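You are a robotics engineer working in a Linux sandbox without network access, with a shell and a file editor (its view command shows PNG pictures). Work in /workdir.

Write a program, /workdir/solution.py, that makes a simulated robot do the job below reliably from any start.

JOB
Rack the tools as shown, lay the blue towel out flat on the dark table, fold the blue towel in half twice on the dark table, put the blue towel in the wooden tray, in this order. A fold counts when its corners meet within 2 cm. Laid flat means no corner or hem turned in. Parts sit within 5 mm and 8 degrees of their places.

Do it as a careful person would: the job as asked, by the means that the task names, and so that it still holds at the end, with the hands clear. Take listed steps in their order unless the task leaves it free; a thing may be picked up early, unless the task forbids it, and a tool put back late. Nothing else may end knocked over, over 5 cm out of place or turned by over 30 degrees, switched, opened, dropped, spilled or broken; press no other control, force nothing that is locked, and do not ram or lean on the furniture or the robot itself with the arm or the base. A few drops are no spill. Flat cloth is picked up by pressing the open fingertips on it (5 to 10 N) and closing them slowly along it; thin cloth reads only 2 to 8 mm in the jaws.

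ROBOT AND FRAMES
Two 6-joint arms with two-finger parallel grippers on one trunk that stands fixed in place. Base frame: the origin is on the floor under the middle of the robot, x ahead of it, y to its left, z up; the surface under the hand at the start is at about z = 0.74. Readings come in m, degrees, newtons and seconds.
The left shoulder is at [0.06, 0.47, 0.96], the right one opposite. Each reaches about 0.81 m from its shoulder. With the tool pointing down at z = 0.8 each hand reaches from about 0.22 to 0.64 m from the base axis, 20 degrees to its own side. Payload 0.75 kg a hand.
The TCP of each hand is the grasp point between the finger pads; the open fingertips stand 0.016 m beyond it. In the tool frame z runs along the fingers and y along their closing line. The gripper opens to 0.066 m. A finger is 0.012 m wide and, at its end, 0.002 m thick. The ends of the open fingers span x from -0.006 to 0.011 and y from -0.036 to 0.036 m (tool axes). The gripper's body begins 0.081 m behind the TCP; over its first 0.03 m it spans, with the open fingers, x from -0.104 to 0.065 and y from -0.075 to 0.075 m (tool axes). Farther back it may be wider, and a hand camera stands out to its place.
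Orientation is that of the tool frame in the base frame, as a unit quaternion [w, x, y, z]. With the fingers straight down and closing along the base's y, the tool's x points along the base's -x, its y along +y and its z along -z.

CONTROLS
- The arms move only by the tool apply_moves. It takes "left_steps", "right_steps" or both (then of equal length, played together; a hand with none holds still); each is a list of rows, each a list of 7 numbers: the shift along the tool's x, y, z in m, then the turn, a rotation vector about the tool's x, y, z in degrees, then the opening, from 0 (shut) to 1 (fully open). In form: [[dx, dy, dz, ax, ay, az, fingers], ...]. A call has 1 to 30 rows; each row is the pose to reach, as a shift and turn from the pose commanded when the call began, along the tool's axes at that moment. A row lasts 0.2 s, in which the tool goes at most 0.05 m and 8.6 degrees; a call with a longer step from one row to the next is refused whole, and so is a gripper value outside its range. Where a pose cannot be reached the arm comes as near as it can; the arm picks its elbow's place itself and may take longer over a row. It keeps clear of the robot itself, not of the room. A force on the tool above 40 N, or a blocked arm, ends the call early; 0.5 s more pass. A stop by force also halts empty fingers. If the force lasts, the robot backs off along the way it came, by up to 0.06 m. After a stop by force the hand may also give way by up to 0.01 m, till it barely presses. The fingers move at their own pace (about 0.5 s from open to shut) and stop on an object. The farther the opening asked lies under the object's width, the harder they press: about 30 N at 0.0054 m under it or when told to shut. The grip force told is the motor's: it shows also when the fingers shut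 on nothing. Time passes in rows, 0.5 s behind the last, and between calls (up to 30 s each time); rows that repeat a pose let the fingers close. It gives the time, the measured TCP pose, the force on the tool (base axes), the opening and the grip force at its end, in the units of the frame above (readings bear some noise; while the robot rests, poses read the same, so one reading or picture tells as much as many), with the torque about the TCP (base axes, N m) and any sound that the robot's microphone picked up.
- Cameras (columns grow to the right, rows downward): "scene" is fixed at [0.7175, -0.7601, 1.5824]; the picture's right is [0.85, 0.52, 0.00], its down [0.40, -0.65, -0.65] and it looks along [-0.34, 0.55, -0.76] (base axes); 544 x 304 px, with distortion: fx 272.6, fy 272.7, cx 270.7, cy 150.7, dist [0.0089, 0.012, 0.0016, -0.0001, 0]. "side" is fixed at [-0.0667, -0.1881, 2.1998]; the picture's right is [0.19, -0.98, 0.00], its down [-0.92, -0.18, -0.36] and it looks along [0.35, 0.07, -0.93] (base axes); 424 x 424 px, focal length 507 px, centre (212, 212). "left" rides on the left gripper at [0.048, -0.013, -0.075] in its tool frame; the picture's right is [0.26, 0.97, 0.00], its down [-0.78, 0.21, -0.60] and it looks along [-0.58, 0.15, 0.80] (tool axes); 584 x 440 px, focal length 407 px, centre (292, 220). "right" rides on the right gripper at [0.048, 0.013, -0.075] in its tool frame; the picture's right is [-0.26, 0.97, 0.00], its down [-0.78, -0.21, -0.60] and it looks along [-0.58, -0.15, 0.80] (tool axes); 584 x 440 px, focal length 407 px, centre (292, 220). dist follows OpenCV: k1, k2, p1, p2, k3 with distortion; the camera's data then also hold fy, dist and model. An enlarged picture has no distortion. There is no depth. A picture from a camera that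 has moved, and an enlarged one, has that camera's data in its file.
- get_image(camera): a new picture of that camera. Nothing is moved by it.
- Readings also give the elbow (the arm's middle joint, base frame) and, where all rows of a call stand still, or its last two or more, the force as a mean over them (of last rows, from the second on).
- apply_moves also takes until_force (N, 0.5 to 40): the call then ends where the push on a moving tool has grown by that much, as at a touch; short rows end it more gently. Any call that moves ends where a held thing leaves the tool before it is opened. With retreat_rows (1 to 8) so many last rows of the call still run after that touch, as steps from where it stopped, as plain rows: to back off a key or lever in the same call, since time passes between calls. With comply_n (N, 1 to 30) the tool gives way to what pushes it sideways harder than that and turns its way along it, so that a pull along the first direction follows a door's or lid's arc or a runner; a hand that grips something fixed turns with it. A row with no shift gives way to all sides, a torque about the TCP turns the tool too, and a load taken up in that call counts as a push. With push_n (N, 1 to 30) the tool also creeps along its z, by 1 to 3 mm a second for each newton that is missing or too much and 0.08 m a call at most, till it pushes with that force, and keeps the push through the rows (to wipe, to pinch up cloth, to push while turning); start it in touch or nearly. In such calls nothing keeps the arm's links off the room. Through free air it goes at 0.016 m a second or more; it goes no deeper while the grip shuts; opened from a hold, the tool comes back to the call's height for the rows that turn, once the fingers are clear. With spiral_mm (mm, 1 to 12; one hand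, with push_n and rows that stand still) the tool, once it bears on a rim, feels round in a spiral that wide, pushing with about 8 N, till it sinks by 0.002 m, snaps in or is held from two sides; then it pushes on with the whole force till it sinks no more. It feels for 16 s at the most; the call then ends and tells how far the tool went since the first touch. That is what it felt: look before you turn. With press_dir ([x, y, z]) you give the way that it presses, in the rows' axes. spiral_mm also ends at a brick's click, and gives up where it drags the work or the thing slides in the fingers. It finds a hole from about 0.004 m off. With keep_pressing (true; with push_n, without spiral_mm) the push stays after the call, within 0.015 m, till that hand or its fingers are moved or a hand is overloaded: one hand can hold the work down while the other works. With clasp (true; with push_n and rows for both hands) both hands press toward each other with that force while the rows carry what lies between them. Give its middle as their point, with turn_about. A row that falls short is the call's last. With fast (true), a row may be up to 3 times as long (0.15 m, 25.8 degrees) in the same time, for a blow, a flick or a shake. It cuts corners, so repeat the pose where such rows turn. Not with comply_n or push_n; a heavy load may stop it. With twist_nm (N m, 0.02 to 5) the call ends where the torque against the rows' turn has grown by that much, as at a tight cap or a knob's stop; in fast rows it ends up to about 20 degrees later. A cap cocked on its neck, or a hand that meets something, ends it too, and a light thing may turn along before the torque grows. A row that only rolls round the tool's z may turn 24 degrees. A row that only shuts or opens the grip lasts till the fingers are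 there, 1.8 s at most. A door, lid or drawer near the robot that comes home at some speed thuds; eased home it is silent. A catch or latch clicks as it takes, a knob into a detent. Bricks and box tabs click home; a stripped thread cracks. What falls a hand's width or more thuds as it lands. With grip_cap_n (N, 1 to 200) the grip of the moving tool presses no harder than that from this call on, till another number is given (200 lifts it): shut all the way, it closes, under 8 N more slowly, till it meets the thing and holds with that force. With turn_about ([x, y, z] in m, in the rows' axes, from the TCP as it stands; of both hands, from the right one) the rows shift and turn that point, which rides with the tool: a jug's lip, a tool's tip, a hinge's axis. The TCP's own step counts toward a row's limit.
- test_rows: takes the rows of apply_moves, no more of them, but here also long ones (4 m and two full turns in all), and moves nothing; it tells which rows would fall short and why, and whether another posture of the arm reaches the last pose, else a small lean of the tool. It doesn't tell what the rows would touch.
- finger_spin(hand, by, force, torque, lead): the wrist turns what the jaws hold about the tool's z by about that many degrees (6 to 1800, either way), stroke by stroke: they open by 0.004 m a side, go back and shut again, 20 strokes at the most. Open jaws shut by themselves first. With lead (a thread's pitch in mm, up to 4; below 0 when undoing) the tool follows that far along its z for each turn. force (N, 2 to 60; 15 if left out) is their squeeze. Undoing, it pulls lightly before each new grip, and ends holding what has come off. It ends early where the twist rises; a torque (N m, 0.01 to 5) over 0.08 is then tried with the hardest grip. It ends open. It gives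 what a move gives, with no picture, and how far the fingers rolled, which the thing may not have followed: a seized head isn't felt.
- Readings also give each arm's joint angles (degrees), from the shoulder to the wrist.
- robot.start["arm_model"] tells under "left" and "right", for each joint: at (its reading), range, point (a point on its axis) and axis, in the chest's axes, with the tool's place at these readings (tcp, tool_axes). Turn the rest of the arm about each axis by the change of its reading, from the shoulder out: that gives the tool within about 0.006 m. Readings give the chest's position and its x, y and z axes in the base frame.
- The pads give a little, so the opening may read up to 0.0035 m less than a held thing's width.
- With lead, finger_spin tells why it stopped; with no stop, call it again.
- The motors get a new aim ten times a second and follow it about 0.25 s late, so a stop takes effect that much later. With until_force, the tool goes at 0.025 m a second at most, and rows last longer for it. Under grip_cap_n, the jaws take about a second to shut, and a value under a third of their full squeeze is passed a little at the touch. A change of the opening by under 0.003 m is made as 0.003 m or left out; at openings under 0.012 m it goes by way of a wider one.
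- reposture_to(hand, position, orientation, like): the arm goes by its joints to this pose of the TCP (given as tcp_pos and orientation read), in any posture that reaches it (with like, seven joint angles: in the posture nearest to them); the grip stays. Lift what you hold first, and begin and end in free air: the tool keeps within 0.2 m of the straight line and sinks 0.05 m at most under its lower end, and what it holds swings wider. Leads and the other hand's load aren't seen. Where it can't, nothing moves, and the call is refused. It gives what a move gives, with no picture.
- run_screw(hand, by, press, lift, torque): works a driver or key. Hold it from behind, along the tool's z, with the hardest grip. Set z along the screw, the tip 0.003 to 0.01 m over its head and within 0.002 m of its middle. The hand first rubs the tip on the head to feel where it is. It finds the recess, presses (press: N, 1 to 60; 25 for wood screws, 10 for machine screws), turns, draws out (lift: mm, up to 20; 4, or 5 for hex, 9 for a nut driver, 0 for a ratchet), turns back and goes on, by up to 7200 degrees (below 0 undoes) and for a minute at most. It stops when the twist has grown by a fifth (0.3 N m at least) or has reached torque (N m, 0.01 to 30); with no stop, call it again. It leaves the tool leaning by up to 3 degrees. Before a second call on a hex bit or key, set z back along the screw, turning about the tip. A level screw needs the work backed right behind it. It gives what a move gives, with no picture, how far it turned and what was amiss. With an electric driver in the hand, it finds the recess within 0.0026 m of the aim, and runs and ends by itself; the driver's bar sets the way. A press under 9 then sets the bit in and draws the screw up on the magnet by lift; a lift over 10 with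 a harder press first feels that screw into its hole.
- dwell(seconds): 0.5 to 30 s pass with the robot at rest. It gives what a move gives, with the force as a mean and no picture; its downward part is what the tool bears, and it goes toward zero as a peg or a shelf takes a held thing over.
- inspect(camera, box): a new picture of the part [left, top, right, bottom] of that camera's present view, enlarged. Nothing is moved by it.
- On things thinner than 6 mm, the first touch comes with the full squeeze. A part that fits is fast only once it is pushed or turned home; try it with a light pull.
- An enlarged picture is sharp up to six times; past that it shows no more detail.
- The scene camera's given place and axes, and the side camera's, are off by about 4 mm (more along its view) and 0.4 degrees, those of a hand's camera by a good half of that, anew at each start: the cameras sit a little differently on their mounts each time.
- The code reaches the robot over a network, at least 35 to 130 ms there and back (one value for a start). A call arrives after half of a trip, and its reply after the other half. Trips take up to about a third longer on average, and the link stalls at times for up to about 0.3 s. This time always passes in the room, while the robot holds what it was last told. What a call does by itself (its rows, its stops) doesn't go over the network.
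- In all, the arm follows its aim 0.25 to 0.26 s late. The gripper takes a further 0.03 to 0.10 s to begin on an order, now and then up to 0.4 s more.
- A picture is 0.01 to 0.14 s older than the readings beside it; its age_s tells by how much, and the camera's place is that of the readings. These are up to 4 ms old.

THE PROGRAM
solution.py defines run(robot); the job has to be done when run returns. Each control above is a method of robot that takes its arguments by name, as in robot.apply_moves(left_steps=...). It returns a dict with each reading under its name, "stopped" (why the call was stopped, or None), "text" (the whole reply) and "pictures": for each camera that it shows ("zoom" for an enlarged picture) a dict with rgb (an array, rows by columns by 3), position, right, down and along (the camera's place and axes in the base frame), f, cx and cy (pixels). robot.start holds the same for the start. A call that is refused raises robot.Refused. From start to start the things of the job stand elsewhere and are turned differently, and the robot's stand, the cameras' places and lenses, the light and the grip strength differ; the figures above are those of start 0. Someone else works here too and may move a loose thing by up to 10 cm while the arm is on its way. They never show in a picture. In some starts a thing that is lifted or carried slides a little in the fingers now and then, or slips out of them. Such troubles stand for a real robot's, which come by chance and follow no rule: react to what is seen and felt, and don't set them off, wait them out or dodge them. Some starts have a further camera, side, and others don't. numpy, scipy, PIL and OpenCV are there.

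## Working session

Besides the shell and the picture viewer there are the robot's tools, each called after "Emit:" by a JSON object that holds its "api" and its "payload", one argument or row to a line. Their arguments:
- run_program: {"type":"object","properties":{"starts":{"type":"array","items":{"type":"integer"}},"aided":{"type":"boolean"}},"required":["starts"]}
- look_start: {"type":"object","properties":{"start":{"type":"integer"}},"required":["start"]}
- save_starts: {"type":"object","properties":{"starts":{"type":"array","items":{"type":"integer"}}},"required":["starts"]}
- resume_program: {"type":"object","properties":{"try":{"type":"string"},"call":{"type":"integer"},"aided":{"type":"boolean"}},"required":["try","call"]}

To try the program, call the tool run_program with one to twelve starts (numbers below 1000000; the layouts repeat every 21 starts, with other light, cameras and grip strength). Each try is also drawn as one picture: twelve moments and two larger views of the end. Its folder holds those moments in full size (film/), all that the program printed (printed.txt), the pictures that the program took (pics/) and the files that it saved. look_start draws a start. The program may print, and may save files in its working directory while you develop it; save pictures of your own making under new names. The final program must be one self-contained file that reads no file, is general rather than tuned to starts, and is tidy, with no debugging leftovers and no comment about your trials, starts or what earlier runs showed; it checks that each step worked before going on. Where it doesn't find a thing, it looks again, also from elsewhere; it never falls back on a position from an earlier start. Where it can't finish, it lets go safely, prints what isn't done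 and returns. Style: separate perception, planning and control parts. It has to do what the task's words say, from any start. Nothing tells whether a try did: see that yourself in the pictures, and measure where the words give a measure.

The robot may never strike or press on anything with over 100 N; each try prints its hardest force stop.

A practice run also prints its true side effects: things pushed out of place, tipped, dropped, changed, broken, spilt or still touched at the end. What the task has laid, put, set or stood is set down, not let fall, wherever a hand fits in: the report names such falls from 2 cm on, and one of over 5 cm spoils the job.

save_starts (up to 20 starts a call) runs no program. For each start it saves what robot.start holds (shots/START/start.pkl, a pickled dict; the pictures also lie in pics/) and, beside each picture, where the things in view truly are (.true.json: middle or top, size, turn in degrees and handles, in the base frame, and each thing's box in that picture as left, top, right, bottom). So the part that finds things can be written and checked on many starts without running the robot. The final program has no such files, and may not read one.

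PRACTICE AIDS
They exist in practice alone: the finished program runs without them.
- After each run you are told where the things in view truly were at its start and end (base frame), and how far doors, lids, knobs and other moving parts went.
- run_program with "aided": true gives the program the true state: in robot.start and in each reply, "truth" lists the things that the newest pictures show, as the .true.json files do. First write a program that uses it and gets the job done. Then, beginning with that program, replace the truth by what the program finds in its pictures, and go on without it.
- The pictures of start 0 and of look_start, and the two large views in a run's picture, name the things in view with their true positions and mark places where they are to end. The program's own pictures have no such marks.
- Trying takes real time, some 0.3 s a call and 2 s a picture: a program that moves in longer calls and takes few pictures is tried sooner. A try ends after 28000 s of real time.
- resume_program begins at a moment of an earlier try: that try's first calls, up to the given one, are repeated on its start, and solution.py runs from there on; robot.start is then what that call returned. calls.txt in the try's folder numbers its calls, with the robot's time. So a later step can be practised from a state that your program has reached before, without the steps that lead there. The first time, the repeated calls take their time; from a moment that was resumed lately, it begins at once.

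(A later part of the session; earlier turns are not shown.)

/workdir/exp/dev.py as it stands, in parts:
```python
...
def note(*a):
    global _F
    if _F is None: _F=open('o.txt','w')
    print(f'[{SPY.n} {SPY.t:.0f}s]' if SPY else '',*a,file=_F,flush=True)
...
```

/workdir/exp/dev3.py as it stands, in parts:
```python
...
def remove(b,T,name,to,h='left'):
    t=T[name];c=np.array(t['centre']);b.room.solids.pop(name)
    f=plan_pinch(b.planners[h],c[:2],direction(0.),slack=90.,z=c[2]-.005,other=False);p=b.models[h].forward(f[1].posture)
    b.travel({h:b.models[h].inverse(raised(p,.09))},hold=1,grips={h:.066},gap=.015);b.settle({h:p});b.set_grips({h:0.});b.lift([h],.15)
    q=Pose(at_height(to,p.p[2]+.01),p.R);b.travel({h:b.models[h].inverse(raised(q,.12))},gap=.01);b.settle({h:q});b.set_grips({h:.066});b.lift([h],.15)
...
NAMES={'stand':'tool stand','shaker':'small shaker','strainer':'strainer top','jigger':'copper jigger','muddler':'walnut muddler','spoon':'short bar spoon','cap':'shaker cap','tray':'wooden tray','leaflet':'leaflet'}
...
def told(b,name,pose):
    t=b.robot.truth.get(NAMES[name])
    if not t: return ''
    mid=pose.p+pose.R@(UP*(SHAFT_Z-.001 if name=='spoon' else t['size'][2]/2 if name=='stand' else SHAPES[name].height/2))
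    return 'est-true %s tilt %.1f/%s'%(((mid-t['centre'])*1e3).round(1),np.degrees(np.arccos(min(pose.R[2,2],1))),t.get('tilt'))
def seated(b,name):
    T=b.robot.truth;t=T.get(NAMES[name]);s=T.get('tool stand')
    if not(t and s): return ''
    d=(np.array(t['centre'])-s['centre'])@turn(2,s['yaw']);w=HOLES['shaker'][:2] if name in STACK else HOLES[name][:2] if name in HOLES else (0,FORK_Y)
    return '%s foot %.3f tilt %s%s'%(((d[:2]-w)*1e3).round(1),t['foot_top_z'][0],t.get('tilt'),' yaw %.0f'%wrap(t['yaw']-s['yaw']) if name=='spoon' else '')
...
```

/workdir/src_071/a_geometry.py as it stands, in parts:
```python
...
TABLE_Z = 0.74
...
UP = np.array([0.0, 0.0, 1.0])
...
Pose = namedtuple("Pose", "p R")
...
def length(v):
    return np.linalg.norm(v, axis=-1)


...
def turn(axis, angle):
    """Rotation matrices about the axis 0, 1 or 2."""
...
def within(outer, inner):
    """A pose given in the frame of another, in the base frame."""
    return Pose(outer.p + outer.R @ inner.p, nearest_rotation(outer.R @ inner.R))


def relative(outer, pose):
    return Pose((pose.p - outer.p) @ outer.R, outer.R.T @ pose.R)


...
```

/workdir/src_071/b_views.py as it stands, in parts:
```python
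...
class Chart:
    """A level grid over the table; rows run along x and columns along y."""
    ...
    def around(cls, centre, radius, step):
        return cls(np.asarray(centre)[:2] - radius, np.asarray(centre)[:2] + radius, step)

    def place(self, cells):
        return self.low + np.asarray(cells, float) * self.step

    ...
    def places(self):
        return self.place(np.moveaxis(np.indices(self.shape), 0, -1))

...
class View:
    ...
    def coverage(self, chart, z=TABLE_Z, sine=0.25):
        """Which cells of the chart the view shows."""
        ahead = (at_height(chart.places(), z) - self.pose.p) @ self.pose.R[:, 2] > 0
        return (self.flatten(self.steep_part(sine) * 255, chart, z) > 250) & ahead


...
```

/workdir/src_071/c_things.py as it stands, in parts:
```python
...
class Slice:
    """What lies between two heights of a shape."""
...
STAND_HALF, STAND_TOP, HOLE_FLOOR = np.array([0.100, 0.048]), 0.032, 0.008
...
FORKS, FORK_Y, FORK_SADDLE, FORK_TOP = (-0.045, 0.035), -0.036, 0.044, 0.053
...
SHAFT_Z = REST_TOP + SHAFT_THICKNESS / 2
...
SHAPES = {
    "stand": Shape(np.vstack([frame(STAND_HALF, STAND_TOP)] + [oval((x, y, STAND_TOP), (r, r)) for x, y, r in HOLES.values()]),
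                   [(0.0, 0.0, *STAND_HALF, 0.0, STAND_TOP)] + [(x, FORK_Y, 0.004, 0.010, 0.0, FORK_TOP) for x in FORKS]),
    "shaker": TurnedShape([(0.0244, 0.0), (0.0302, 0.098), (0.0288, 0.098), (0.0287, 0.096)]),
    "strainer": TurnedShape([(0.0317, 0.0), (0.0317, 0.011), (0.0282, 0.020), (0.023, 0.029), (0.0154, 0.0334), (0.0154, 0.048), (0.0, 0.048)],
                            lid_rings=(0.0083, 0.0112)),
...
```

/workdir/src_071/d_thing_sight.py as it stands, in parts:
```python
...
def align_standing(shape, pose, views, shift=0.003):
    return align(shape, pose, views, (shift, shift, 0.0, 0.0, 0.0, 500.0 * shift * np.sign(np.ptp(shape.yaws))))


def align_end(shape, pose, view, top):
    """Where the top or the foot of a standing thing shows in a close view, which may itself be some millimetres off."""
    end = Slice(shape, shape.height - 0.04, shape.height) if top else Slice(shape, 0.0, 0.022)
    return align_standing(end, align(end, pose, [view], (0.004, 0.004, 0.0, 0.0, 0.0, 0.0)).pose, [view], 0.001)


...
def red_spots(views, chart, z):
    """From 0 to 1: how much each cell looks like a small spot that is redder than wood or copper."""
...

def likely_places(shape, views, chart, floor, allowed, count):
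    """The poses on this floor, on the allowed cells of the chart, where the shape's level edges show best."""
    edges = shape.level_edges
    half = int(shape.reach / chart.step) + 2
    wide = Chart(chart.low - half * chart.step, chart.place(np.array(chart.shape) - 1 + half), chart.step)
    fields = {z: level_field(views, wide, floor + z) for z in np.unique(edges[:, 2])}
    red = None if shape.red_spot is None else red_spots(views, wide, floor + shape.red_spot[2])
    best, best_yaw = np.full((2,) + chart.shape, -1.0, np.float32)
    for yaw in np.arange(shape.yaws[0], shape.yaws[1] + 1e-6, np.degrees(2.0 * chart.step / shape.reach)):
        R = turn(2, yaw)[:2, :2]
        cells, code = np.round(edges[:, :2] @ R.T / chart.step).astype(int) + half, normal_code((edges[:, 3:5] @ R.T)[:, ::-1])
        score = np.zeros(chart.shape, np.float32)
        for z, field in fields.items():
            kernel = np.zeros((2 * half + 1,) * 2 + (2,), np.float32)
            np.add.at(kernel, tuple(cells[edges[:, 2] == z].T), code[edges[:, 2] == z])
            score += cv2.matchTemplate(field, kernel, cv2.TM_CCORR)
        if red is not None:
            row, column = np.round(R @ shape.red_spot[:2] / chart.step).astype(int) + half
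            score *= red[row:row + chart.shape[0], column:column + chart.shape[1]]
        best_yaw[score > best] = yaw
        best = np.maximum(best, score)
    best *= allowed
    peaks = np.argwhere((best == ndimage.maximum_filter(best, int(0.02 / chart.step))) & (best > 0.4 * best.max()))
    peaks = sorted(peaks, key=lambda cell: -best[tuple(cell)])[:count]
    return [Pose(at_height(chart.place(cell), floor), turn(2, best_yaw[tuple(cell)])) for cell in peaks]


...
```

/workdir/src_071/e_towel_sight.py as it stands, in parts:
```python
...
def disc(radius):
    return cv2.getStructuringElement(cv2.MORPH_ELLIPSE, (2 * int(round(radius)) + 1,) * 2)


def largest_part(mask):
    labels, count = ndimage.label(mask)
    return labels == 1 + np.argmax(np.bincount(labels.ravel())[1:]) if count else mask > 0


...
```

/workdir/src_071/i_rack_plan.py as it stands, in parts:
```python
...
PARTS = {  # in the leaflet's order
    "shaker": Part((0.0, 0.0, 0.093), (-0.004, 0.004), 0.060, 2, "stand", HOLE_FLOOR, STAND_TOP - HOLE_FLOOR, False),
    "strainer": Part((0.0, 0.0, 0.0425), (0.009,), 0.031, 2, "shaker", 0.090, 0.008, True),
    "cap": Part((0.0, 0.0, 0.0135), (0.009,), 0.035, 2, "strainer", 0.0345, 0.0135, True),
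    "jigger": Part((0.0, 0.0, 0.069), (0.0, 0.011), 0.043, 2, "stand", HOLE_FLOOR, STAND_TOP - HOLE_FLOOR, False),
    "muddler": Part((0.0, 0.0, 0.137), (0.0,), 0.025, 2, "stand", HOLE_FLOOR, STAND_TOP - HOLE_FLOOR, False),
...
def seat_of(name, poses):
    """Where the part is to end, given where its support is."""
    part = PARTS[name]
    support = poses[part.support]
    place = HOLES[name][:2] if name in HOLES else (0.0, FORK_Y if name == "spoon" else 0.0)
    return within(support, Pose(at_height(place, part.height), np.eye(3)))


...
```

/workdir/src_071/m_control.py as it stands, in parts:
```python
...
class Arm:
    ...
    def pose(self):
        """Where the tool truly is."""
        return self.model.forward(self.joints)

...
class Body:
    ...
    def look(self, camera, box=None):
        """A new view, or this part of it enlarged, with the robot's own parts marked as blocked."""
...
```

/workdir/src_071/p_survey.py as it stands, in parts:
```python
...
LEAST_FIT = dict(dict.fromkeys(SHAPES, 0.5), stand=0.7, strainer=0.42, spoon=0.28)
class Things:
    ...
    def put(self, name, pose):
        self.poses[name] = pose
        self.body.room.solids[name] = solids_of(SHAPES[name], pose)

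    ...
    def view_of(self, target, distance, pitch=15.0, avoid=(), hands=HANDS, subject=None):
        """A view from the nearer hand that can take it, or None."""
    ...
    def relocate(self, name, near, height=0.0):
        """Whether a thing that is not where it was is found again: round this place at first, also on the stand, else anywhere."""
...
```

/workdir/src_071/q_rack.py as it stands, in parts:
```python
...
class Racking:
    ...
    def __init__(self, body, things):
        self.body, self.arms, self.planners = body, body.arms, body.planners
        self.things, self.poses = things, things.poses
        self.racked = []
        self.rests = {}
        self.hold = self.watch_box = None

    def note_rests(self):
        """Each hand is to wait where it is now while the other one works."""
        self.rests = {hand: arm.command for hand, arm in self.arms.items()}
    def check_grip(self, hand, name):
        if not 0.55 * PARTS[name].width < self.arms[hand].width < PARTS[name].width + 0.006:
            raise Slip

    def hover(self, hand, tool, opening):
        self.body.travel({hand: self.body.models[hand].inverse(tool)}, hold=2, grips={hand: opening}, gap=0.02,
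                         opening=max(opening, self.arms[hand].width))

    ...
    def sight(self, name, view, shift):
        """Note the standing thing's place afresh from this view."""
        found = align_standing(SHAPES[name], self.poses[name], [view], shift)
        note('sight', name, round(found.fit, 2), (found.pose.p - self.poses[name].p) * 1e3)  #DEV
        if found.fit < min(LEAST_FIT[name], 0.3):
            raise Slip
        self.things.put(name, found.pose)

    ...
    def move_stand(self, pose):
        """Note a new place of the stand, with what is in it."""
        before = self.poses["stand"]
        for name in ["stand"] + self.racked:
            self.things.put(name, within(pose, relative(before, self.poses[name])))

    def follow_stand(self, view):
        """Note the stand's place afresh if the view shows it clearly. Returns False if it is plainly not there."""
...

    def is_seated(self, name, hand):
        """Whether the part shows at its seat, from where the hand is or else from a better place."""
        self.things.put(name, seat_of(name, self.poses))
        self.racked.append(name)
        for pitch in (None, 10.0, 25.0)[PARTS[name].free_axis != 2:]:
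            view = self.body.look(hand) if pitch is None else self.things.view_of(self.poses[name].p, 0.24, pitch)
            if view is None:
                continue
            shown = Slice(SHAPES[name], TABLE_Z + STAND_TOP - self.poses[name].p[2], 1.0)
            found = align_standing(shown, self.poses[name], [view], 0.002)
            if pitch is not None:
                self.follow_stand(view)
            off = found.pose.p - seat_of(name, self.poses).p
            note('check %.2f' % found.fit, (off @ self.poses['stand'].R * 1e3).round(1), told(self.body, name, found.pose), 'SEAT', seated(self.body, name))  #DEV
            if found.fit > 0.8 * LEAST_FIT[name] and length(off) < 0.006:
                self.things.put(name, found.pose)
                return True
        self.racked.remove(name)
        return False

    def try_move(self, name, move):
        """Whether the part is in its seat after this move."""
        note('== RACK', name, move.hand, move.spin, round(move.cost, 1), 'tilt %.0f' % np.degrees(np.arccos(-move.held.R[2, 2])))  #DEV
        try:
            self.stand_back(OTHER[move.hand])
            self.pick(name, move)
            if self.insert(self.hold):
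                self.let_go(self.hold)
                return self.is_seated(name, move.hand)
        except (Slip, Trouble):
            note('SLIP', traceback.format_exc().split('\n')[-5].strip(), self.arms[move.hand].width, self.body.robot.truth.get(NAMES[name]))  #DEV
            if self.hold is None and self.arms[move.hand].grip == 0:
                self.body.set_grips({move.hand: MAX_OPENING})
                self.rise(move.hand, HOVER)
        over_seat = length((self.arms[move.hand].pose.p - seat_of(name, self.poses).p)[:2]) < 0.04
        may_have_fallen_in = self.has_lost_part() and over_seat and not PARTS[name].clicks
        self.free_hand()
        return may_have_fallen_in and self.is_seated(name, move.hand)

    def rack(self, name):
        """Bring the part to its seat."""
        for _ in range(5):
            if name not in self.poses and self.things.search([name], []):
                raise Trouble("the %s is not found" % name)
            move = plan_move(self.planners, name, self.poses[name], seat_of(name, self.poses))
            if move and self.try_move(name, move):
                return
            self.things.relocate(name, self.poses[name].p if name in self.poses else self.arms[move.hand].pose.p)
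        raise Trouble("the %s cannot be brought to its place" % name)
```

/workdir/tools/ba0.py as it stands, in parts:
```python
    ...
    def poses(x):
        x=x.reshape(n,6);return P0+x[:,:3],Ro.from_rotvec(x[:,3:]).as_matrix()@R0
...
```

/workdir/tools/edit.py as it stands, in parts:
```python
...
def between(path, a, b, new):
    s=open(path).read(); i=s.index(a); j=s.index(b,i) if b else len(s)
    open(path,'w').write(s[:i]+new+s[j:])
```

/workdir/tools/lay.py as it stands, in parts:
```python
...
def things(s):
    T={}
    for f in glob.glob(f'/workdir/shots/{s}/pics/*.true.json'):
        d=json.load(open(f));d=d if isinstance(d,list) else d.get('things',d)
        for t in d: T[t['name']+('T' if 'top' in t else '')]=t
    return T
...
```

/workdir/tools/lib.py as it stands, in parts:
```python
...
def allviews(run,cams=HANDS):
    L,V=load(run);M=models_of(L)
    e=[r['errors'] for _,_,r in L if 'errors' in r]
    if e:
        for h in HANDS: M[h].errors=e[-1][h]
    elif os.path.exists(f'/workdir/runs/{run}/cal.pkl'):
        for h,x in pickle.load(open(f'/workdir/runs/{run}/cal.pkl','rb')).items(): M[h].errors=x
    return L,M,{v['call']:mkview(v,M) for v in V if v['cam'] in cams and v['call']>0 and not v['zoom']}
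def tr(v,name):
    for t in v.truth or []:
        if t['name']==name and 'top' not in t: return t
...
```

```bash
cd /workdir; sed -n 100,112p src/c_things.py; sed -n '/^def edge_support/,/^def align(/p' src/d_thing_sight.py; sed -n '/^class Slice/,/^$/p' src/*.py; cat src/p_survey.py | sed -n '30,109p'; cd tools; rm -f ../view/a.png; NOT=1 python sh.py 3 0.85 071_start125:249,251,259,279 071_start129:257 071_start124:273 2>&1 | tail -3
```

```text
    "shaker": TurnedShape([(0.0244, 0.0), (0.0302, 0.098), (0.0288, 0.098), (0.0287, 0.096)]),
    "strainer": TurnedShape([(0.0317, 0.0), (0.0317, 0.011), (0.0282, 0.020), (0.023, 0.029), (0.0154, 0.0334), (0.0154, 0.048), (0.0, 0.048)],
                            lid_rings=(0.0083, 0.0112)),
    "jigger": TurnedShape([(0.0187, 0.0), (0.012, 0.031), (0.0218, 0.073), (0.0207, 0.073), (0.0203, 0.071)]),
    "muddler": TurnedShape([(0.0141, 0.0009), (0.015, 0.003), (0.0147, 0.035), (0.0093, 0.084), (0.0126, 0.140), (0.0112, 0.147), (0.006, 0.152), (0.0, 0.152)]),
    "spoon": Shape(np.vstack([line((-0.079, y, REST_TOP + 0.0025), (0.061, y, REST_TOP + 0.0025)) for y in (-0.003, 0.003)]
                             + [oval(KNOB, (0.0076, 0.0058), 0.0015), oval((0.0775, 0.0, SHAFT_Z), (0.017, 0.012), 0.002)]),
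                   [(0.0, 0.0, 0.094, 0.013, 0.0, 0.023)], red_spot=KNOB),
    "cap": TurnedShape([(0.0174, 0.0), (0.0174, 0.0185), (0.0151, 0.0228), (0.0, 0.0228)]),
    "leaflet": Shape(np.vstack([line((-0.21, y, z), (0.21, y, z), 0.01) for y, z in ((-0.096, 0.002), (0.0, 0.265))]
                               + [line((x, -0.096, 0.002), (x, 0.0, 0.265), 0.01) for x in (-0.21, 0.21)]),
                     [(0.0, 0.0, 0.215, 0.098 - 0.36 * z, 0.0, z + 0.033) for z in np.arange(8) * 0.033], yaws=(-150.0, -30.0)),
    "tray": Shape(np.vstack([frame((0.125, 0.100), 0.030, 0.008), frame((0.119, 0.094), 0.030, 0.008)]),
def edge_support(shape, poses, view):
    """How well the view shows the contour at each of these poses, which are much alike: a sum, and the number of its points."""
    edges = shape.contour((view.pose.p - poses.p[0]) @ poses.R[0])
    points = poses.p[0] + edges[:, :3] @ poses.R[0].T
    seen = view.sees(points)
    if seen.sum() < 8:
        return np.zeros(len(poses.p)), 0
    pixels = view.project(poses.p[:, None] + edges[seen, :3] @ np.swapaxes(poses.R, 1, 2))[0]
    code = normal_code(view.project(points[seen] + 1e-4 * edges[seen, 3:] @ poses.R[0].T)[0] - pixels[0])
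    level = int(np.clip(np.log2(length(pixels - pixels[0]).mean() + 1e-6) - 0.5, 0, 4))
    return (view.sample(edge_pyramid(view)[level], pixels / 2 ** level) * code).sum((1, 2)), seen.sum()


def fit_of(shape, pose, views):
    """About 1 if all of the contour that is in view shows at this pose, about 0 if the thing is not there."""
    total, count = np.sum([[s[0], n] for view in views for s, n in [edge_support(shape, Pose(pose.p[None], pose.R[None]), view)]], 0)
    return total / (count + 20.0)


def align(shape, pose, views, spread, about=None):
class Slice:
    """What lies between two heights of a shape."""


# Where on the table each thing is sought at first, as two corners, and the least fit by which it counts as seen.
TOOL_AREA = ((0.27, -0.15), (0.72, 0.66))
AREAS = dict(dict.fromkeys(SHAPES, TOOL_AREA), leaflet=((0.60, -0.20), (0.95, 0.60)), tray=((0.30, -0.65), (0.72, -0.05)))
LEAST_FIT = dict(dict.fromkeys(SHAPES, 0.5), stand=0.7, strainer=0.42, spoon=0.28)


class Things:
    """Where the rigid things are, as last seen; the room's solids follow."""

    def __init__(self, body):
        self.body, self.poses = body, {}

    def put(self, name, pose):
        self.poses[name] = pose
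        self.body.room.solids[name] = solids_of(SHAPES[name], pose)

    def forget(self, name):
        self.poses.pop(name, None)
        self.body.room.solids.pop(name, None)

    def view_of(self, target, distance, pitch=15.0, avoid=(), hands=HANDS, subject=None):
        """A view from the nearer hand that can take it, or None."""
        for hand in sorted(hands, key=lambda hand: length(target - self.body.models[hand].shoulder)):
            planner = self.body.planners[hand]
            goal = planner.viewpoint(target, distance, pitch, avoid=avoid, subject=subject)
            if goal is not None:
                self.body.travel({hand: goal}, hold=2, grips=None if len(planner.load) else {hand: MAX_OPENING})
                return self.body.look(hand)
        return None

    def seek(self, name, views, area, floor=TABLE_Z):
        """Whether the views show the thing standing in that area; if so, its pose is noted."""
        taken = [solid for other, solids in self.body.room.solids.items() if other != name for solid in solids if solid.top > floor + 0.001]
        found = find(SHAPES[name], views, *area, floor, taken)
        note('seek', name, found and (round(found.fit, 2), found.pose.p))  #DEV
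        if found is None or found.fit < LEAST_FIT[name] * (1.0 if floor == TABLE_Z else 0.8):
            return False
        self.put(name, found.pose)
        return True

    def search(self, names, views):
        """Find these things in the views, and look for the missing ones from further places. Returns those not found."""
        missing = [name for name in names if not self.seek(name, views, AREAS[name])]
        for pitch, along, out in product((25.0, 8.0), (0.75, 0.5, 0.25), (0.15, 0.7)):
            if not missing:
                break
            low, high = np.array(AREAS[missing[0]])
            view = self.view_of(at_height(low + (out, along) * (high - low), TABLE_Z), 0.36, pitch)
            views = views + [view] * (view is not None)
            missing = [name for name in missing if not (view and any(self.seek(name, some, AREAS[name]) for some in ([view], views)))]
        return missing

    def sight_again(self, name):
        """Whether the thing is found by a new look: at its last place, round that, or anywhere."""
        if name not in self.poses:
            return not self.search([name], [])
        view = self.view_of(self.poses[name].p, 0.36, 10.0)
        found = view and align_standing(SHAPES[name], self.poses[name], [view], 0.003)
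        note('again', name, found and round(found.fit, 2))  #DEV
        if not found or found.fit < LEAST_FIT[name]:
            return self.relocate(name, self.poses[name].p)
        self.put(name, found.pose)
        return True

    def relocate(self, name, near, height=0.0):
        """Whether a thing that is not where it was is found again: round this place at first, also on the stand, else anywhere."""
        self.forget(name)
        self.body.room.solids[name] = [Solid(near, TABLE_Z + max(SHAPES[name].height, height), radius=0.1 + SHAPES[name].reach)]
        views = []
        for pitch in (12.0, 28.0):
            view = self.view_of(at_height(near, TABLE_Z), 0.36, pitch, [view.pose.p for view in views])
            views += [view] * (view is not None)
        grounds = [((near[:2] - 0.14, near[:2] + 0.14), TABLE_Z)]
        if name in HOLES and length((self.poses["stand"].p - near)[:2]) < 0.15:
            rim = self.body.room.solids["stand"][0].rim()
            grounds.append(((rim.min(0), rim.max(0)), TABLE_Z + STAND_TOP))
        return any(self.seek(name, views, *ground) for ground in grounds if views) or not self.search([name], views)
```

View /workdir/view/a.png

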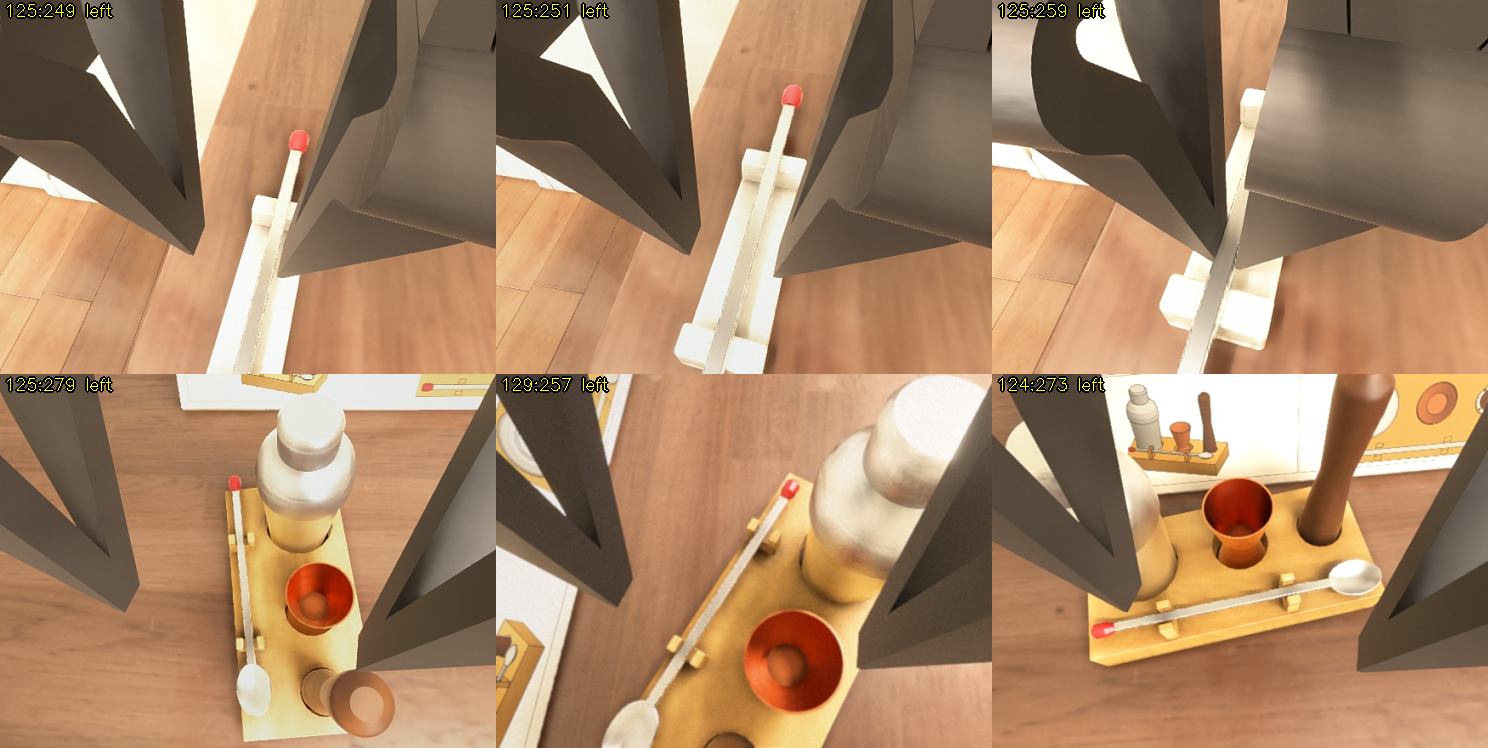

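```bash
cd /workdir; cat tools/lib.py | head -70; grep -n "def told" -A14 exp/dev*.py | head -40; grep -n "def true_pose" -A12 exp/dev*.py | head -30; grep -n "^KNOB" src/*.py; cat src/i_rack_plan.py | sed -n 1,96p
```

```text
import sys,glob,os
os.environ.setdefault('OMP_NUM_THREADS','1');os.environ.setdefault('OPENBLAS_NUM_THREADS','1')
sys.path.insert(0,'/workdir/tools')
from dl import *
for f in sorted(glob.glob('/workdir/src/*.py')): exec(compile(open(f).read(),f,'exec'))
def start_of(L):
    s=dict(L[0][2]);s['pictures']={c:{**p,'rgb':cv2.imdecode(p['rgb'],1)} for c,p in s['pictures'].items()};return s
def models_of(L):
    s=start_of(L);return {h:ArmModel(h,s) for h in HANDS}
def mkview(v,models):
    h=v['cam'];V=View(v,models.get(h),v['read'][h+'_gripper_width'] if h in HANDS else 0);V.call=v['call'];V.cam=h;V.truth=v.get('truth');V.read=v['read'];return V

def allviews(run,cams=HANDS):
    L,V=load(run);M=models_of(L)
    e=[r['errors'] for _,_,r in L if 'errors' in r]
    if e:
        for h in HANDS: M[h].errors=e[-1][h]
    elif os.path.exists(f'/workdir/runs/{run}/cal.pkl'):
        for h,x in pickle.load(open(f'/workdir/runs/{run}/cal.pkl','rb')).items(): M[h].errors=x
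    return L,M,{v['call']:mkview(v,M) for v in V if v['cam'] in cams and v['call']>0 and not v['zoom']}
def tr(v,name):
    for t in v.truth or []:
        if t['name']==name and 'top' not in t: return t
def up(im): return np.ascontiguousarray(im[::-1,::-1,::-1] if im.ndim==3 else im[::-1,::-1])
def truth(L,last=False):
    T={}
    for _,_,r in (L if last else L[::-1]):
        for t in r.get('truth') or []: T[t['name']+('T' if 'top' in t else '')]=t
    return T
exp/dev3.py:49:def told(b,name,pose):
exp/dev3.py-50-    t=b.robot.truth.get(NAMES[name])
exp/dev3.py-51-    if not t: return ''
exp/dev3.py-52-    mid=pose.p+pose.R@(UP*(SHAFT_Z-.001 if name=='spoon' else t['size'][2]/2 if name=='stand' else SHAPES[name].height/2))
exp/dev3.py-53-    return 'est-true %s tilt %.1f/%s'%(((mid-t['centre'])*1e3).round(1),np.degrees(np.arccos(min(pose.R[2,2],1))),t.get('tilt'))
exp/dev3.py-54-def seated(b,name):
exp/dev3.py-55-    T=b.robot.truth;t=T.get(NAMES[name]);s=T.get('tool stand')
exp/dev3.py-56-    if not(t and s): return ''
exp/dev3.py-57-    d=(np.array(t['centre'])-s['centre'])@turn(2,s['yaw']);w=HOLES['shaker'][:2] if name in STACK else HOLES[name][:2] if name in HOLES else (0,FORK_Y)
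exp/dev3.py-58-    return '%s foot %.3f tilt %s%s'%(((d[:2]-w)*1e3).round(1),t['foot_top_z'][0],t.get('tilt'),' yaw %.0f'%wrap(t['yaw']-s['yaw']) if name=='spoon' else '')
exp/dev3.py-59-def true_wall(b):
exp/dev3.py-60-    import sys;sys.path.insert(0,'/workdir/tools');from lay import things
exp/dev3.py-61-    b.room.wall_y=things(int(hashlib_key(None))%21)['dark tableT']['top'][1]+.74
exp/dev3.py-62-def offset(b,name):
exp/dev3.py-63-    T=b.robot.truth;t=T.get(NAMES[name]);s=T.get(NAMES[PARTS[name].support])
src/c_things.py:93:KNOB = np.array([-0.086, 0.0, SHAFT_Z])
# ======================================================================================
# Planning: taking and placing the tools
# ======================================================================================

# How a part is held: its pivot (own frame) lies on the tool's z, so far beyond the TCP, the first choice being the safer.
# It may turn about the free axis.
# It ends on its support, with its origin so high over that one's, after going down by the depth from where it first fits in.
Part = namedtuple("Part", "pivot beyond width free_axis support height depth clicks")
PARTS = {  # in the leaflet's order
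    "shaker": Part((0.0, 0.0, 0.093), (-0.004, 0.004), 0.060, 2, "stand", HOLE_FLOOR, STAND_TOP - HOLE_FLOOR, False),
    "strainer": Part((0.0, 0.0, 0.0425), (0.009,), 0.031, 2, "shaker", 0.090, 0.008, True),
    "cap": Part((0.0, 0.0, 0.0135), (0.009,), 0.035, 2, "strainer", 0.0345, 0.0135, True),
    "jigger": Part((0.0, 0.0, 0.069), (0.0, 0.011), 0.043, 2, "stand", HOLE_FLOOR, STAND_TOP - HOLE_FLOOR, False),
    "muddler": Part((0.0, 0.0, 0.137), (0.0,), 0.025, 2, "stand", HOLE_FLOOR, STAND_TOP - HOLE_FLOOR, False),
    "spoon": Part((0.004, 0.0, SHAFT_Z), (0.011,), SHAFT_WIDTH, 0, "stand", FORK_SADDLE - REST_TOP, FORK_TOP - FORK_SADDLE, False),
}
STACK = ("stand", "shaker", "strainer", "cap")
HOVER = 0.045
PICK_SPARE = 0.009  # between each open finger and the part
IMPOSSIBLE = 1000.0  # a cost

Move = namedtuple("Move", "hand held spin cost")


def seat_of(name, poses):
    """Where the part is to end, given where its support is."""
    part = PARTS[name]
    support = poses[part.support]
    place = HOLES[name][:2] if name in HOLES else (0.0, FORK_Y if name == "spoon" else 0.0)
    return within(support, Pose(at_height(place, part.height), np.eye(3)))


def opening_for(name, spare):
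    return min(PARTS[name].width + 2 * spare, MAX_OPENING)


def tool_for(name, pose, held, spin):
    """The tool pose at which the part, held so, has this pose but for the spin about its free axis."""
    part = PARTS[name]
    R = pose.R @ turn(part.free_axis, spin) @ held.R.T
    return Pose(pose.p + pose.R @ part.pivot - R @ (held.p + held.R @ part.pivot), R)


def load_of(name, held):
    """Balls in the tool frame that cover the held part."""
    shape = SHAPES[name]
    if PARTS[name].free_axis == 2:
        balls = np.array([(0.0, 0.0, z, shape.radius_at(z) + 0.003) for z in np.linspace(0.008, shape.height - 0.008, 6)])
    else:
        balls = np.array([(x, 0.0, SHAFT_Z, 0.012) for x in np.linspace(-0.085, 0.085, 9)])
    return np.column_stack([held.p + balls[:, :3] @ held.R.T, balls[:, 3]])


def ways_to_hold(name):
    """Poses that the part may have in the tool frame, each with a cost."""
    part = PARTS[name]
    for (rank, beyond), tilt, flip in product(enumerate(part.beyond), np.arange(-24.0, 55.0, 6.0), (0.0,) if part.free_axis == 2 else (0.0, 180.0)):
        R = attitude(flip, tilt).T
        yield Pose(beyond * UP - R @ part.pivot, R), abs(tilt) / 20 + 2.0 * rank


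def best_spin(planner, name, pose, held, spare):
    """The spin at which the hand has most room and ease at the pose and over it, and its cost."""
    spins = np.arange(-180.0, 180.0, 7.5) if PARTS[name].free_axis == 2 else np.arange(-15.0, 16.0, 3.0)
    tools = tool_for(name, pose, held, spins)
    heights = np.linspace(0.0, HOVER + 0.005, 3)[:, None, None]
    q, ease = planner.usable(Pose(tools.p + heights * UP, np.broadcast_to(tools.R, (3,) + tools.R.shape)))
    gap = planner.clearance(q, opening_for(name, spare), below(name), touch_table=True, other=False, loaded=False).min(0)
    ease, bend = ease.min(0), planner.model.bend(q).min(0)
    cost = (np.maximum(0.018 - gap, 0.0) / 0.008) ** 2 + (np.maximum(50.0 - bend, 0.0) / 15) ** 2
    cost += 0.15 * np.maximum(12.0 - ease, 0.0) + np.abs(q[0, :, 5]) / 200 + (spins / 10) ** 2 * (PARTS[name].free_axis != 2)
    lack = np.maximum(1000.0 * (0.002 - gap), -ease)
    cost += np.where(lack > 0.0, IMPOSSIBLE * (1.0 + lack), 0.0)
    return spins[np.argmin(cost)], cost.min()


def below(name):
    """The part and what it is stacked on: the hand comes close to these by design."""
    return STACK[1:STACK.index(name) + 1] if name in STACK else (name,)


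def placing_spin(planner, name, seat, held):
    return best_spin(planner, name, seat, held, 0.005)


def plan_move(planners, name, start, seat):
    """The best way for one hand to bring the part from its start to the seat; None if there is none."""
    moves = []
    for (hand, planner), (held, cost) in product(planners.items(), ways_to_hold(name)):
        placing = placing_spin(planner, name, seat, held)[1]
        if placing < IMPOSSIBLE:
            spin, picking = best_spin(planner, name, start, held, PICK_SPARE)
            moves.append(Move(hand, held, spin, cost + placing + picking))
    return min((move for move in moves if move.cost < IMPOSSIBLE), key=lambda move: move.cost, default=None)
```

```bash
cd /workdir; tools/e.sh <<'EOF'
sub('src/d_thing_sight.py','''def likely_places(''','''def slid_to_red_spot(shape, pose, view):
    """The pose, slid along its length till the shape's red spot lies where the view shows one."""
    if shape.red_spot is None:
        return pose
    spot = pose.p + pose.R @ shape.red_spot
    chart = Chart.around(spot, 0.035, 0.001)
    offsets = (chart.places() - spot[:2]) @ pose.R[:2, :2]
    red = red_spots([view], chart, spot[2]) * (np.abs(offsets[..., 1]) < 0.015)
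    blob = largest_part(red > 0.5 * red.max())
    if red.max() < 0.3 or view.coverage(chart, spot[2], 0.35)[ndimage.binary_dilation(blob, disc(3))].min() == 0:
        return pose
    return Pose(pose.p + offsets[blob, 0].mean() * pose.R[:, 0], pose.R)


def likely_places(''')
EOF
cd tools; cat > sp.py <<'EOF'
import re,glob,builtins
from lib import *
builtins.note=lambda *a:None
S=SHAPES['spoon']
for run in sorted(glob.glob('/workdir/runs/07[01]_start*')):
    txt=open(run+'/o.txt').read().split('\n');r=os.path.basename(run)
    calls=[(int(l[1:].split()[0]),'c' if 'check' in l else 's') for l in txt if 'sight spoon' in l or ('check' in l and 'yaw' in l)]
    L,M,V=allviews(r,('left','right'));out=[]
    for c,k in calls:
        v=V[c];t=tr(v,NAMES['spoon'] if 'NAMES' in globals() else 'bar spoon') or next((t for t in v.truth if 'spoon' in t['name'] and 'rest' not in t['name']),None)
        if not t: out.append('none');continue
        R=turn(2,t['yaw']);true=Pose(np.array(t['centre'])-UP*(SHAFT_Z-.001),R)
        base=max((align_standing(S,Pose(true.p+R[:,0]*d+R[:,1]*e,R),[v],.003) for d in (-.008,0,.008) for e in (-.006,0,.006)),key=lambda f:f.fit)
        res=[]
        for d in (-.012,.012):
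            p=slid_to_red_spot(S,Pose(base.pose.p+base.pose.R[:,0]*d,base.pose.R),v)
            f=align_standing(S,p,[v],.002)
            res+=[(p.p-base.pose.p)@R[:,0]*1e3,(f.pose.p-base.pose.p)@R[:,0]*1e3]
        out.append('%s %.2f b%+.0f r%+.1f/%+.1f %+.1f/%+.1f'%(k,base.fit,(base.pose.p-true.p)@R[:,0]*1e3,*res))
    print(r[-3:],' | '.join(out),flush=True)
EOF
timeout 280 python sp.py 2>&1 | tail -30
```

```text
112 s 0.77 b+0 r-12.0/-13.4 +12.0/+10.4 | s 0.82 b+0 r-12.0/-14.1 +12.0/+10.9 | c 0.68 b-7 r-12.0/-0.7 +33.7/+36.4
113 s 0.60 b-4 r-12.0/-14.9 +12.0/+12.8 | s 0.75 b-5 r-12.0/-14.7 +12.0/+15.0 | c 1.06 b-2 r-12.0/-6.2 +12.0/+12.0
114 s 0.95 b-2 r-12.0/-12.0 +12.0/-0.0 | s 0.95 b-2 r-12.0/-8.6 +12.0/-0.1 | c 1.18 b-0 r-12.0/-9.4 +12.0/+10.1
115 s 0.89 b+1 r-12.0/-12.2 +12.0/+0.0 | s 0.90 b+2 r-12.0/-0.2 +12.0/+0.1 | c 1.15 b+4 r-12.0/-0.1 +12.0/+0.0
116 s 0.82 b-3 r-12.0/-0.1 +12.0/+0.0 | s 0.89 b-3 r-12.0/-0.0 +12.0/-0.0 | c 1.18 b-6 r-0.3/+0.0 -0.2/+0.0
117 s 0.86 b-2 r-12.0/-6.3 +12.0/+0.1 | s 0.83 b-2 r-12.0/-10.9 +12.0/+0.1 | c 0.98 b-5 r-12.0/-8.9 +31.8/+31.0
118 s 0.92 b+1 r-12.0/-8.9 +12.0/+0.0 | s 0.93 b+1 r-12.0/-0.1 +12.0/+0.1 | c 1.15 b+1 r-20.1/-21.7 -20.7/-21.7
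119 s 0.88 b+2 r-12.0/-13.1 +12.0/-0.0 | s 0.92 b+1 r-12.0/-16.5 +12.0/+10.1 | c 1.08 b-7 r-12.0/-7.3 +28.9/+27.6
120 s 0.90 b+2 r-12.0/-11.4 +12.0/+8.6 | s 0.86 b+2 r-12.0/-10.3 +12.0/+9.5 | c 1.17 b+4 r-12.0/-0.1 +12.0/-0.0
121 s 0.68 b+2 r-12.0/-12.0 +12.0/+8.3 | s 0.77 b+2 r-12.0/-11.4 +12.0/+14.0 | c 1.07 b+6 r-12.0/-8.3 +12.0/+12.0
122 s 0.78 b-3 r-12.0/-10.2 +12.0/+9.7 | s 0.78 b-3 r-12.0/-14.9 +12.0/+9.8 | c 0.80 b+0 r-12.0/-0.0 +12.0/+9.7
123 s 0.92 b-5 r-12.0/-12.0 +12.0/+8.1 | s 0.87 b-5 r-12.0/-0.0 +12.0/+7.5 | c 1.13 b-7 r-12.0/-0.0 +12.0/+0.0
124 s 0.90 b-4 r-12.0/-21.6 +12.0/+9.8 | s 0.91 b-4 r-12.0/-9.3 +12.0/+0.0 | c 1.15 b-4 r+0.3/+0.0 +0.2/+0.0
125 s 0.54 b-0 r-12.0/-10.0 +12.0/+15.0 | s 0.83 b-3 r-12.0/-15.2 +12.0/+0.1 | c 1.25 b+4 r-0.3/-0.0 -0.4/-0.0
126 s 0.60 b+2 r-12.0/-15.0 +12.0/+14.6 | s 0.68 b+2 r-12.0/-14.7 +12.0/+14.7 | c 0.82 b-2 r+20.1/+16.8 +25.0/+25.0
127 s 0.86 b+2 r-12.0/-0.0 +12.0/+10.0 | s 0.78 b+2 r-12.0/-6.4 +12.0/+0.0 | c 1.10 b+2 r-12.0/-6.5 +12.0/+0.1
128 s 0.91 b-1 r-12.0/-0.8 +12.0/+10.2 | s 0.95 b-2 r-12.0/-8.9 +12.0/+0.0 | c 1.13 b-0 r+0.5/+0.0 +0.5/+0.0
129 s 0.69 b-3 r-12.0/-11.0 +12.0/+1.4 | s 0.63 b-3 r-12.0/-15.1 +12.0/+15.3 | c 1.08 b-0 r+0.4/-0.0 +0.4/+0.0 | c 0.90 b+0 r+0.1/+0.0 +0.0/+0.0
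130 s 0.83 b-1 r-12.0/-14.8 +12.0/+10.9 | s 0.86 b-1 r-12.0/-12.0 +12.0/+0.1 | c 1.18 b-1 r+0.5/+0.0 +0.5/+0.0
131 s 0.88 b+0 r-12.0/-0.0 +12.0/+8.7 | s 0.96 b+0 r-12.0/-8.2 +12.0/-0.0 | c 1.21 b+2 r-0.9/+0.0 -0.9/+0.0
132 s 0.80 b-1 r-12.0/-0.0 +12.0/+0.1 | s 0.81 b-1 r-12.0/-0.1 +12.0/+9.1 | c 1.17 b+2 r+0.6/+0.0 +0.6/+0.0
133 s 0.75 b-1 r-12.0/-14.1 +12.0/+0.1 | s 0.81 b-0 r-12.0/-14.1 +12.0/+9.8 | c 0.82 b-6 r-12.0/-0.1 +32.1/+39.0
134 s 0.84 b-4 r-12.0/-16.0 +12.0/+14.7 | s 0.82 b-3 r-0.0/-0.0 +0.0/-0.0 | c 1.17 b-2 r-12.0/-8.3 +12.0/+10.0
135 s 0.98 b-2 r-12.0/-0.1 +12.0/-0.1 | s 0.95 b-3 r-12.0/-9.1 +12.0/+0.1 | c 1.11 b-0 r-12.0/-8.9 +12.0/+10.5
```

```bash
cd /workdir; grep -h -B1 "check .*yaw" runs/07[01]_*/o.txt | grep stand | awk '{printf "%s/%s ",$4,$5}'; echo; cp src_071/d_thing_sight.py src/d_thing_sight.py; tools/e.sh <<'EOF'
sub('src/d_thing_sight.py','''def align_end(''','''def align_part(shape, pose, view, shift):
    """Like align_standing. A long thin part fits nearly as well when slid along itself, so several places are tried for it."""
    slides = (0.0,) if shape.red_spot is None else (0.0, -0.006, 0.006, -0.012, 0.012)
    return max((align_standing(shape, Pose(pose.p + slide * pose.R[:, 0], pose.R), [view], shift) for slide in slides), key=lambda found: found.fit)


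def align_end(''')
sub('src/i_rack_plan.py','''else (0.0, FORK_Y if name == "spoon" else 0.0)''','''else (-0.0015, FORK_Y) if name == "spoon" else (0.0, 0.0)''')
sub('src/q_rack.py','''        self.hold = self.watch_box = None

''','''        self.hold = self.watch_box = None
        self.askew = False  # whether the spoon was last seen in its forks, but too far from its place

''')
sub('src/q_rack.py','''        found = align_standing(SHAPES[name], self.poses[name], [view], shift)
        note('sight\'''','''        found = align_part(SHAPES[name], self.poses[name], view, shift)
        note('sight\'''')
sub('src/q_rack.py','''            raise Slip
        self.things.put(name, found.pose)
''','''            raise Slip
        if self.askew:
            self.move_stand(within(found.pose, relative(self.poses[name], self.poses["stand"])))
        self.things.put(name, found.pose)
''')
between('src/q_rack.py','''    def is_seated(''','''    def try_move(''','''    def is_seated(self, name, hand):
        """Whether the part shows at its seat, from where the hand is or else from a better place.

        The spoon's forks do not guide it lengthwise, so it is measured more strictly, in a view that shows the stand as well.
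        """
        self.things.put(name, seat_of(name, self.poses))
        self.racked.append(name)
        lying, self.askew = PARTS[name].free_axis != 2, False
        for pitch in (None, 10.0, 25.0)[lying:]:
            view = self.body.look(hand) if pitch is None else self.things.view_of(self.poses[name].p, 0.24, pitch)
            if view is None:
                continue
            shown = SHAPES[name] if lying else Slice(SHAPES[name], TABLE_Z + STAND_TOP - self.poses[name].p[2], 1.0)
            found = align_part(SHAPES[name], self.poses[name], view, 0.002) if lying else align_standing(shown, self.poses[name], [view], 0.002)
            if pitch is not None:
                self.follow_stand(view)
            off = found.pose.p - seat_of(name, self.poses).p
            note('check %.2f' % found.fit, (off @ self.poses['stand'].R * 1e3).round(1), told(self.body, name, found.pose), 'SEAT', seated(self.body, name))  #DEV
            if found.fit > 0.8 * LEAST_FIT[name] and length(off) < (0.004 if lying else 0.006):
                self.things.put(name, found.pose)
                return True
            if lying and found.fit > 0.6:
                self.things.put(name, found.pose)
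                self.askew = True
        self.racked.remove(name)
        return False

''')
sub('src/q_rack.py','''            shown = SHAPES[name] if lying else Slice(''','''            shown = Slice(''')
sub('src/q_rack.py','''                return
            self.things.relocate(name,''','''                return
            if not (move and self.askew and name in self.poses):
                self.askew = False
                self.things.relocate(name,''')
EOF
sed -n '/def rack(/,$p' src/q_rack.py; sed -n '/^class Slice/,/^SHAPES/p' src/c_things.py | head -30; cat tools/rsmoke.py | head -60
```

```text
0.95/55 0.83/38 0.80/54 1.12/58 1.17/58 1.16/101 0.99/128 1.23/49 1.13/51 0.81/47 1.14/49 0.93/53 1.00/58 1.26/42 0.90/48 0.92/49 1.24/60 0.71/16 1.19/42 0.66/16 1.23/60 1.02/60 0.95/52 1.03/38 0.83/49 
    def rack(self, name):
        """Bring the part to its seat."""
        for _ in range(5):
            if name not in self.poses and self.things.search([name], []):
                raise Trouble("the %s is not found" % name)
            move = plan_move(self.planners, name, self.poses[name], seat_of(name, self.poses))
            if move and self.try_move(name, move):
                return
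            if not (move and self.askew and name in self.poses):
                self.askew = False
                self.things.relocate(name, self.poses[name].p if name in self.poses else self.arms[move.hand].pose.p)
        raise Trouble("the %s cannot be brought to its place" % name)

class Slice:
    """What lies between two heights of a shape."""

    def __init__(self, shape, low, high):
        self.shape, self.low, self.high, self.yaws = shape, low, high, shape.yaws

    def contour(self, eye):
        edges = self.shape.contour(eye)
        return edges[(self.low <= edges[:, 2]) & (edges[:, 2] <= self.high)]


STAND_HALF, STAND_TOP, HOLE_FLOOR = np.array([0.100, 0.048]), 0.032, 0.008
HOLES = {"shaker": (-0.062, 0.012, 0.0276), "jigger": (0.012, 0.012, 0.0202), "muddler": (0.072, 0.012, 0.0162)}
FORKS, FORK_Y, FORK_SADDLE, FORK_TOP = (-0.045, 0.035), -0.036, 0.044, 0.053
REST_TOP, SHAFT_THICKNESS, SHAFT_WIDTH = 0.016, 0.003, 0.006
SHAFT_Z = REST_TOP + SHAFT_THICKNESS / 2
KNOB = np.array([-0.086, 0.0, SHAFT_Z])

TRAY_INSIDE = np.array([0.238, 0.188])

SHAPES = {
import sys,os,traceback
from fake import Fake
from lay import things
import numpy as np
for n in map(int,sys.argv[1:]):
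    d=f'/tmp/smoke_start{n}';os.makedirs(d,exist_ok=True);os.chdir(d)
    g={'__name__':'sol'};exec(compile(open('/workdir/solution.py').read(),'solution.py','exec'),g);globals().update({k:v for k,v in g.items() if k not in ('__name__','sys','os','n')})
    for k in ('told','seated','offset','corners'): g[k]=lambda *a:''
    g['align_standing']=g['align_end']=lambda s,p,*a,**k:Sighting(p,.9);g['align_held']=lambda s,h,*a:Sighting(h,.9);g['calibrate']=lambda *a:0;g['free_width']=lambda v:.8;g['hashlib_key']=lambda r:'999999'
    F=Fake(n);F.truth={};F.inspect=lambda camera,box:{'pictures':{'zoom':F.get_image(camera)['pictures'][camera]}};T=things(n%21);T.update(things(n%21+21) if n%21<19 else {})
    def seek(s,name,views,area,floor=0):
        t=T.get(NAMES[name])
        if t: s.put(name,Pose(at_height(t['centre'][:2],TABLE_Z),turn(2,t['yaw'])))
        return True
    Things.seek=seek;job=Job(F);job.look_round();K=job.racking;cnt=[0]
    s0=Body.sink
    def sink(s,h,goal,force,beyond=0.):
        r=s0(s,h,goal,force,beyond)
        if beyond==.01:
            cnt[0]+=1
            if cnt[0]<=7: return PARTS[K.hold.name].depth,False
            return 0.,True
        return 0.,False
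    Body.sink=sink
    for name in PARTS:
        F.thick=PARTS[name].width;K.rack(name);print(name,round(F.t))
    job.clear_hands();print(job.undone())
```

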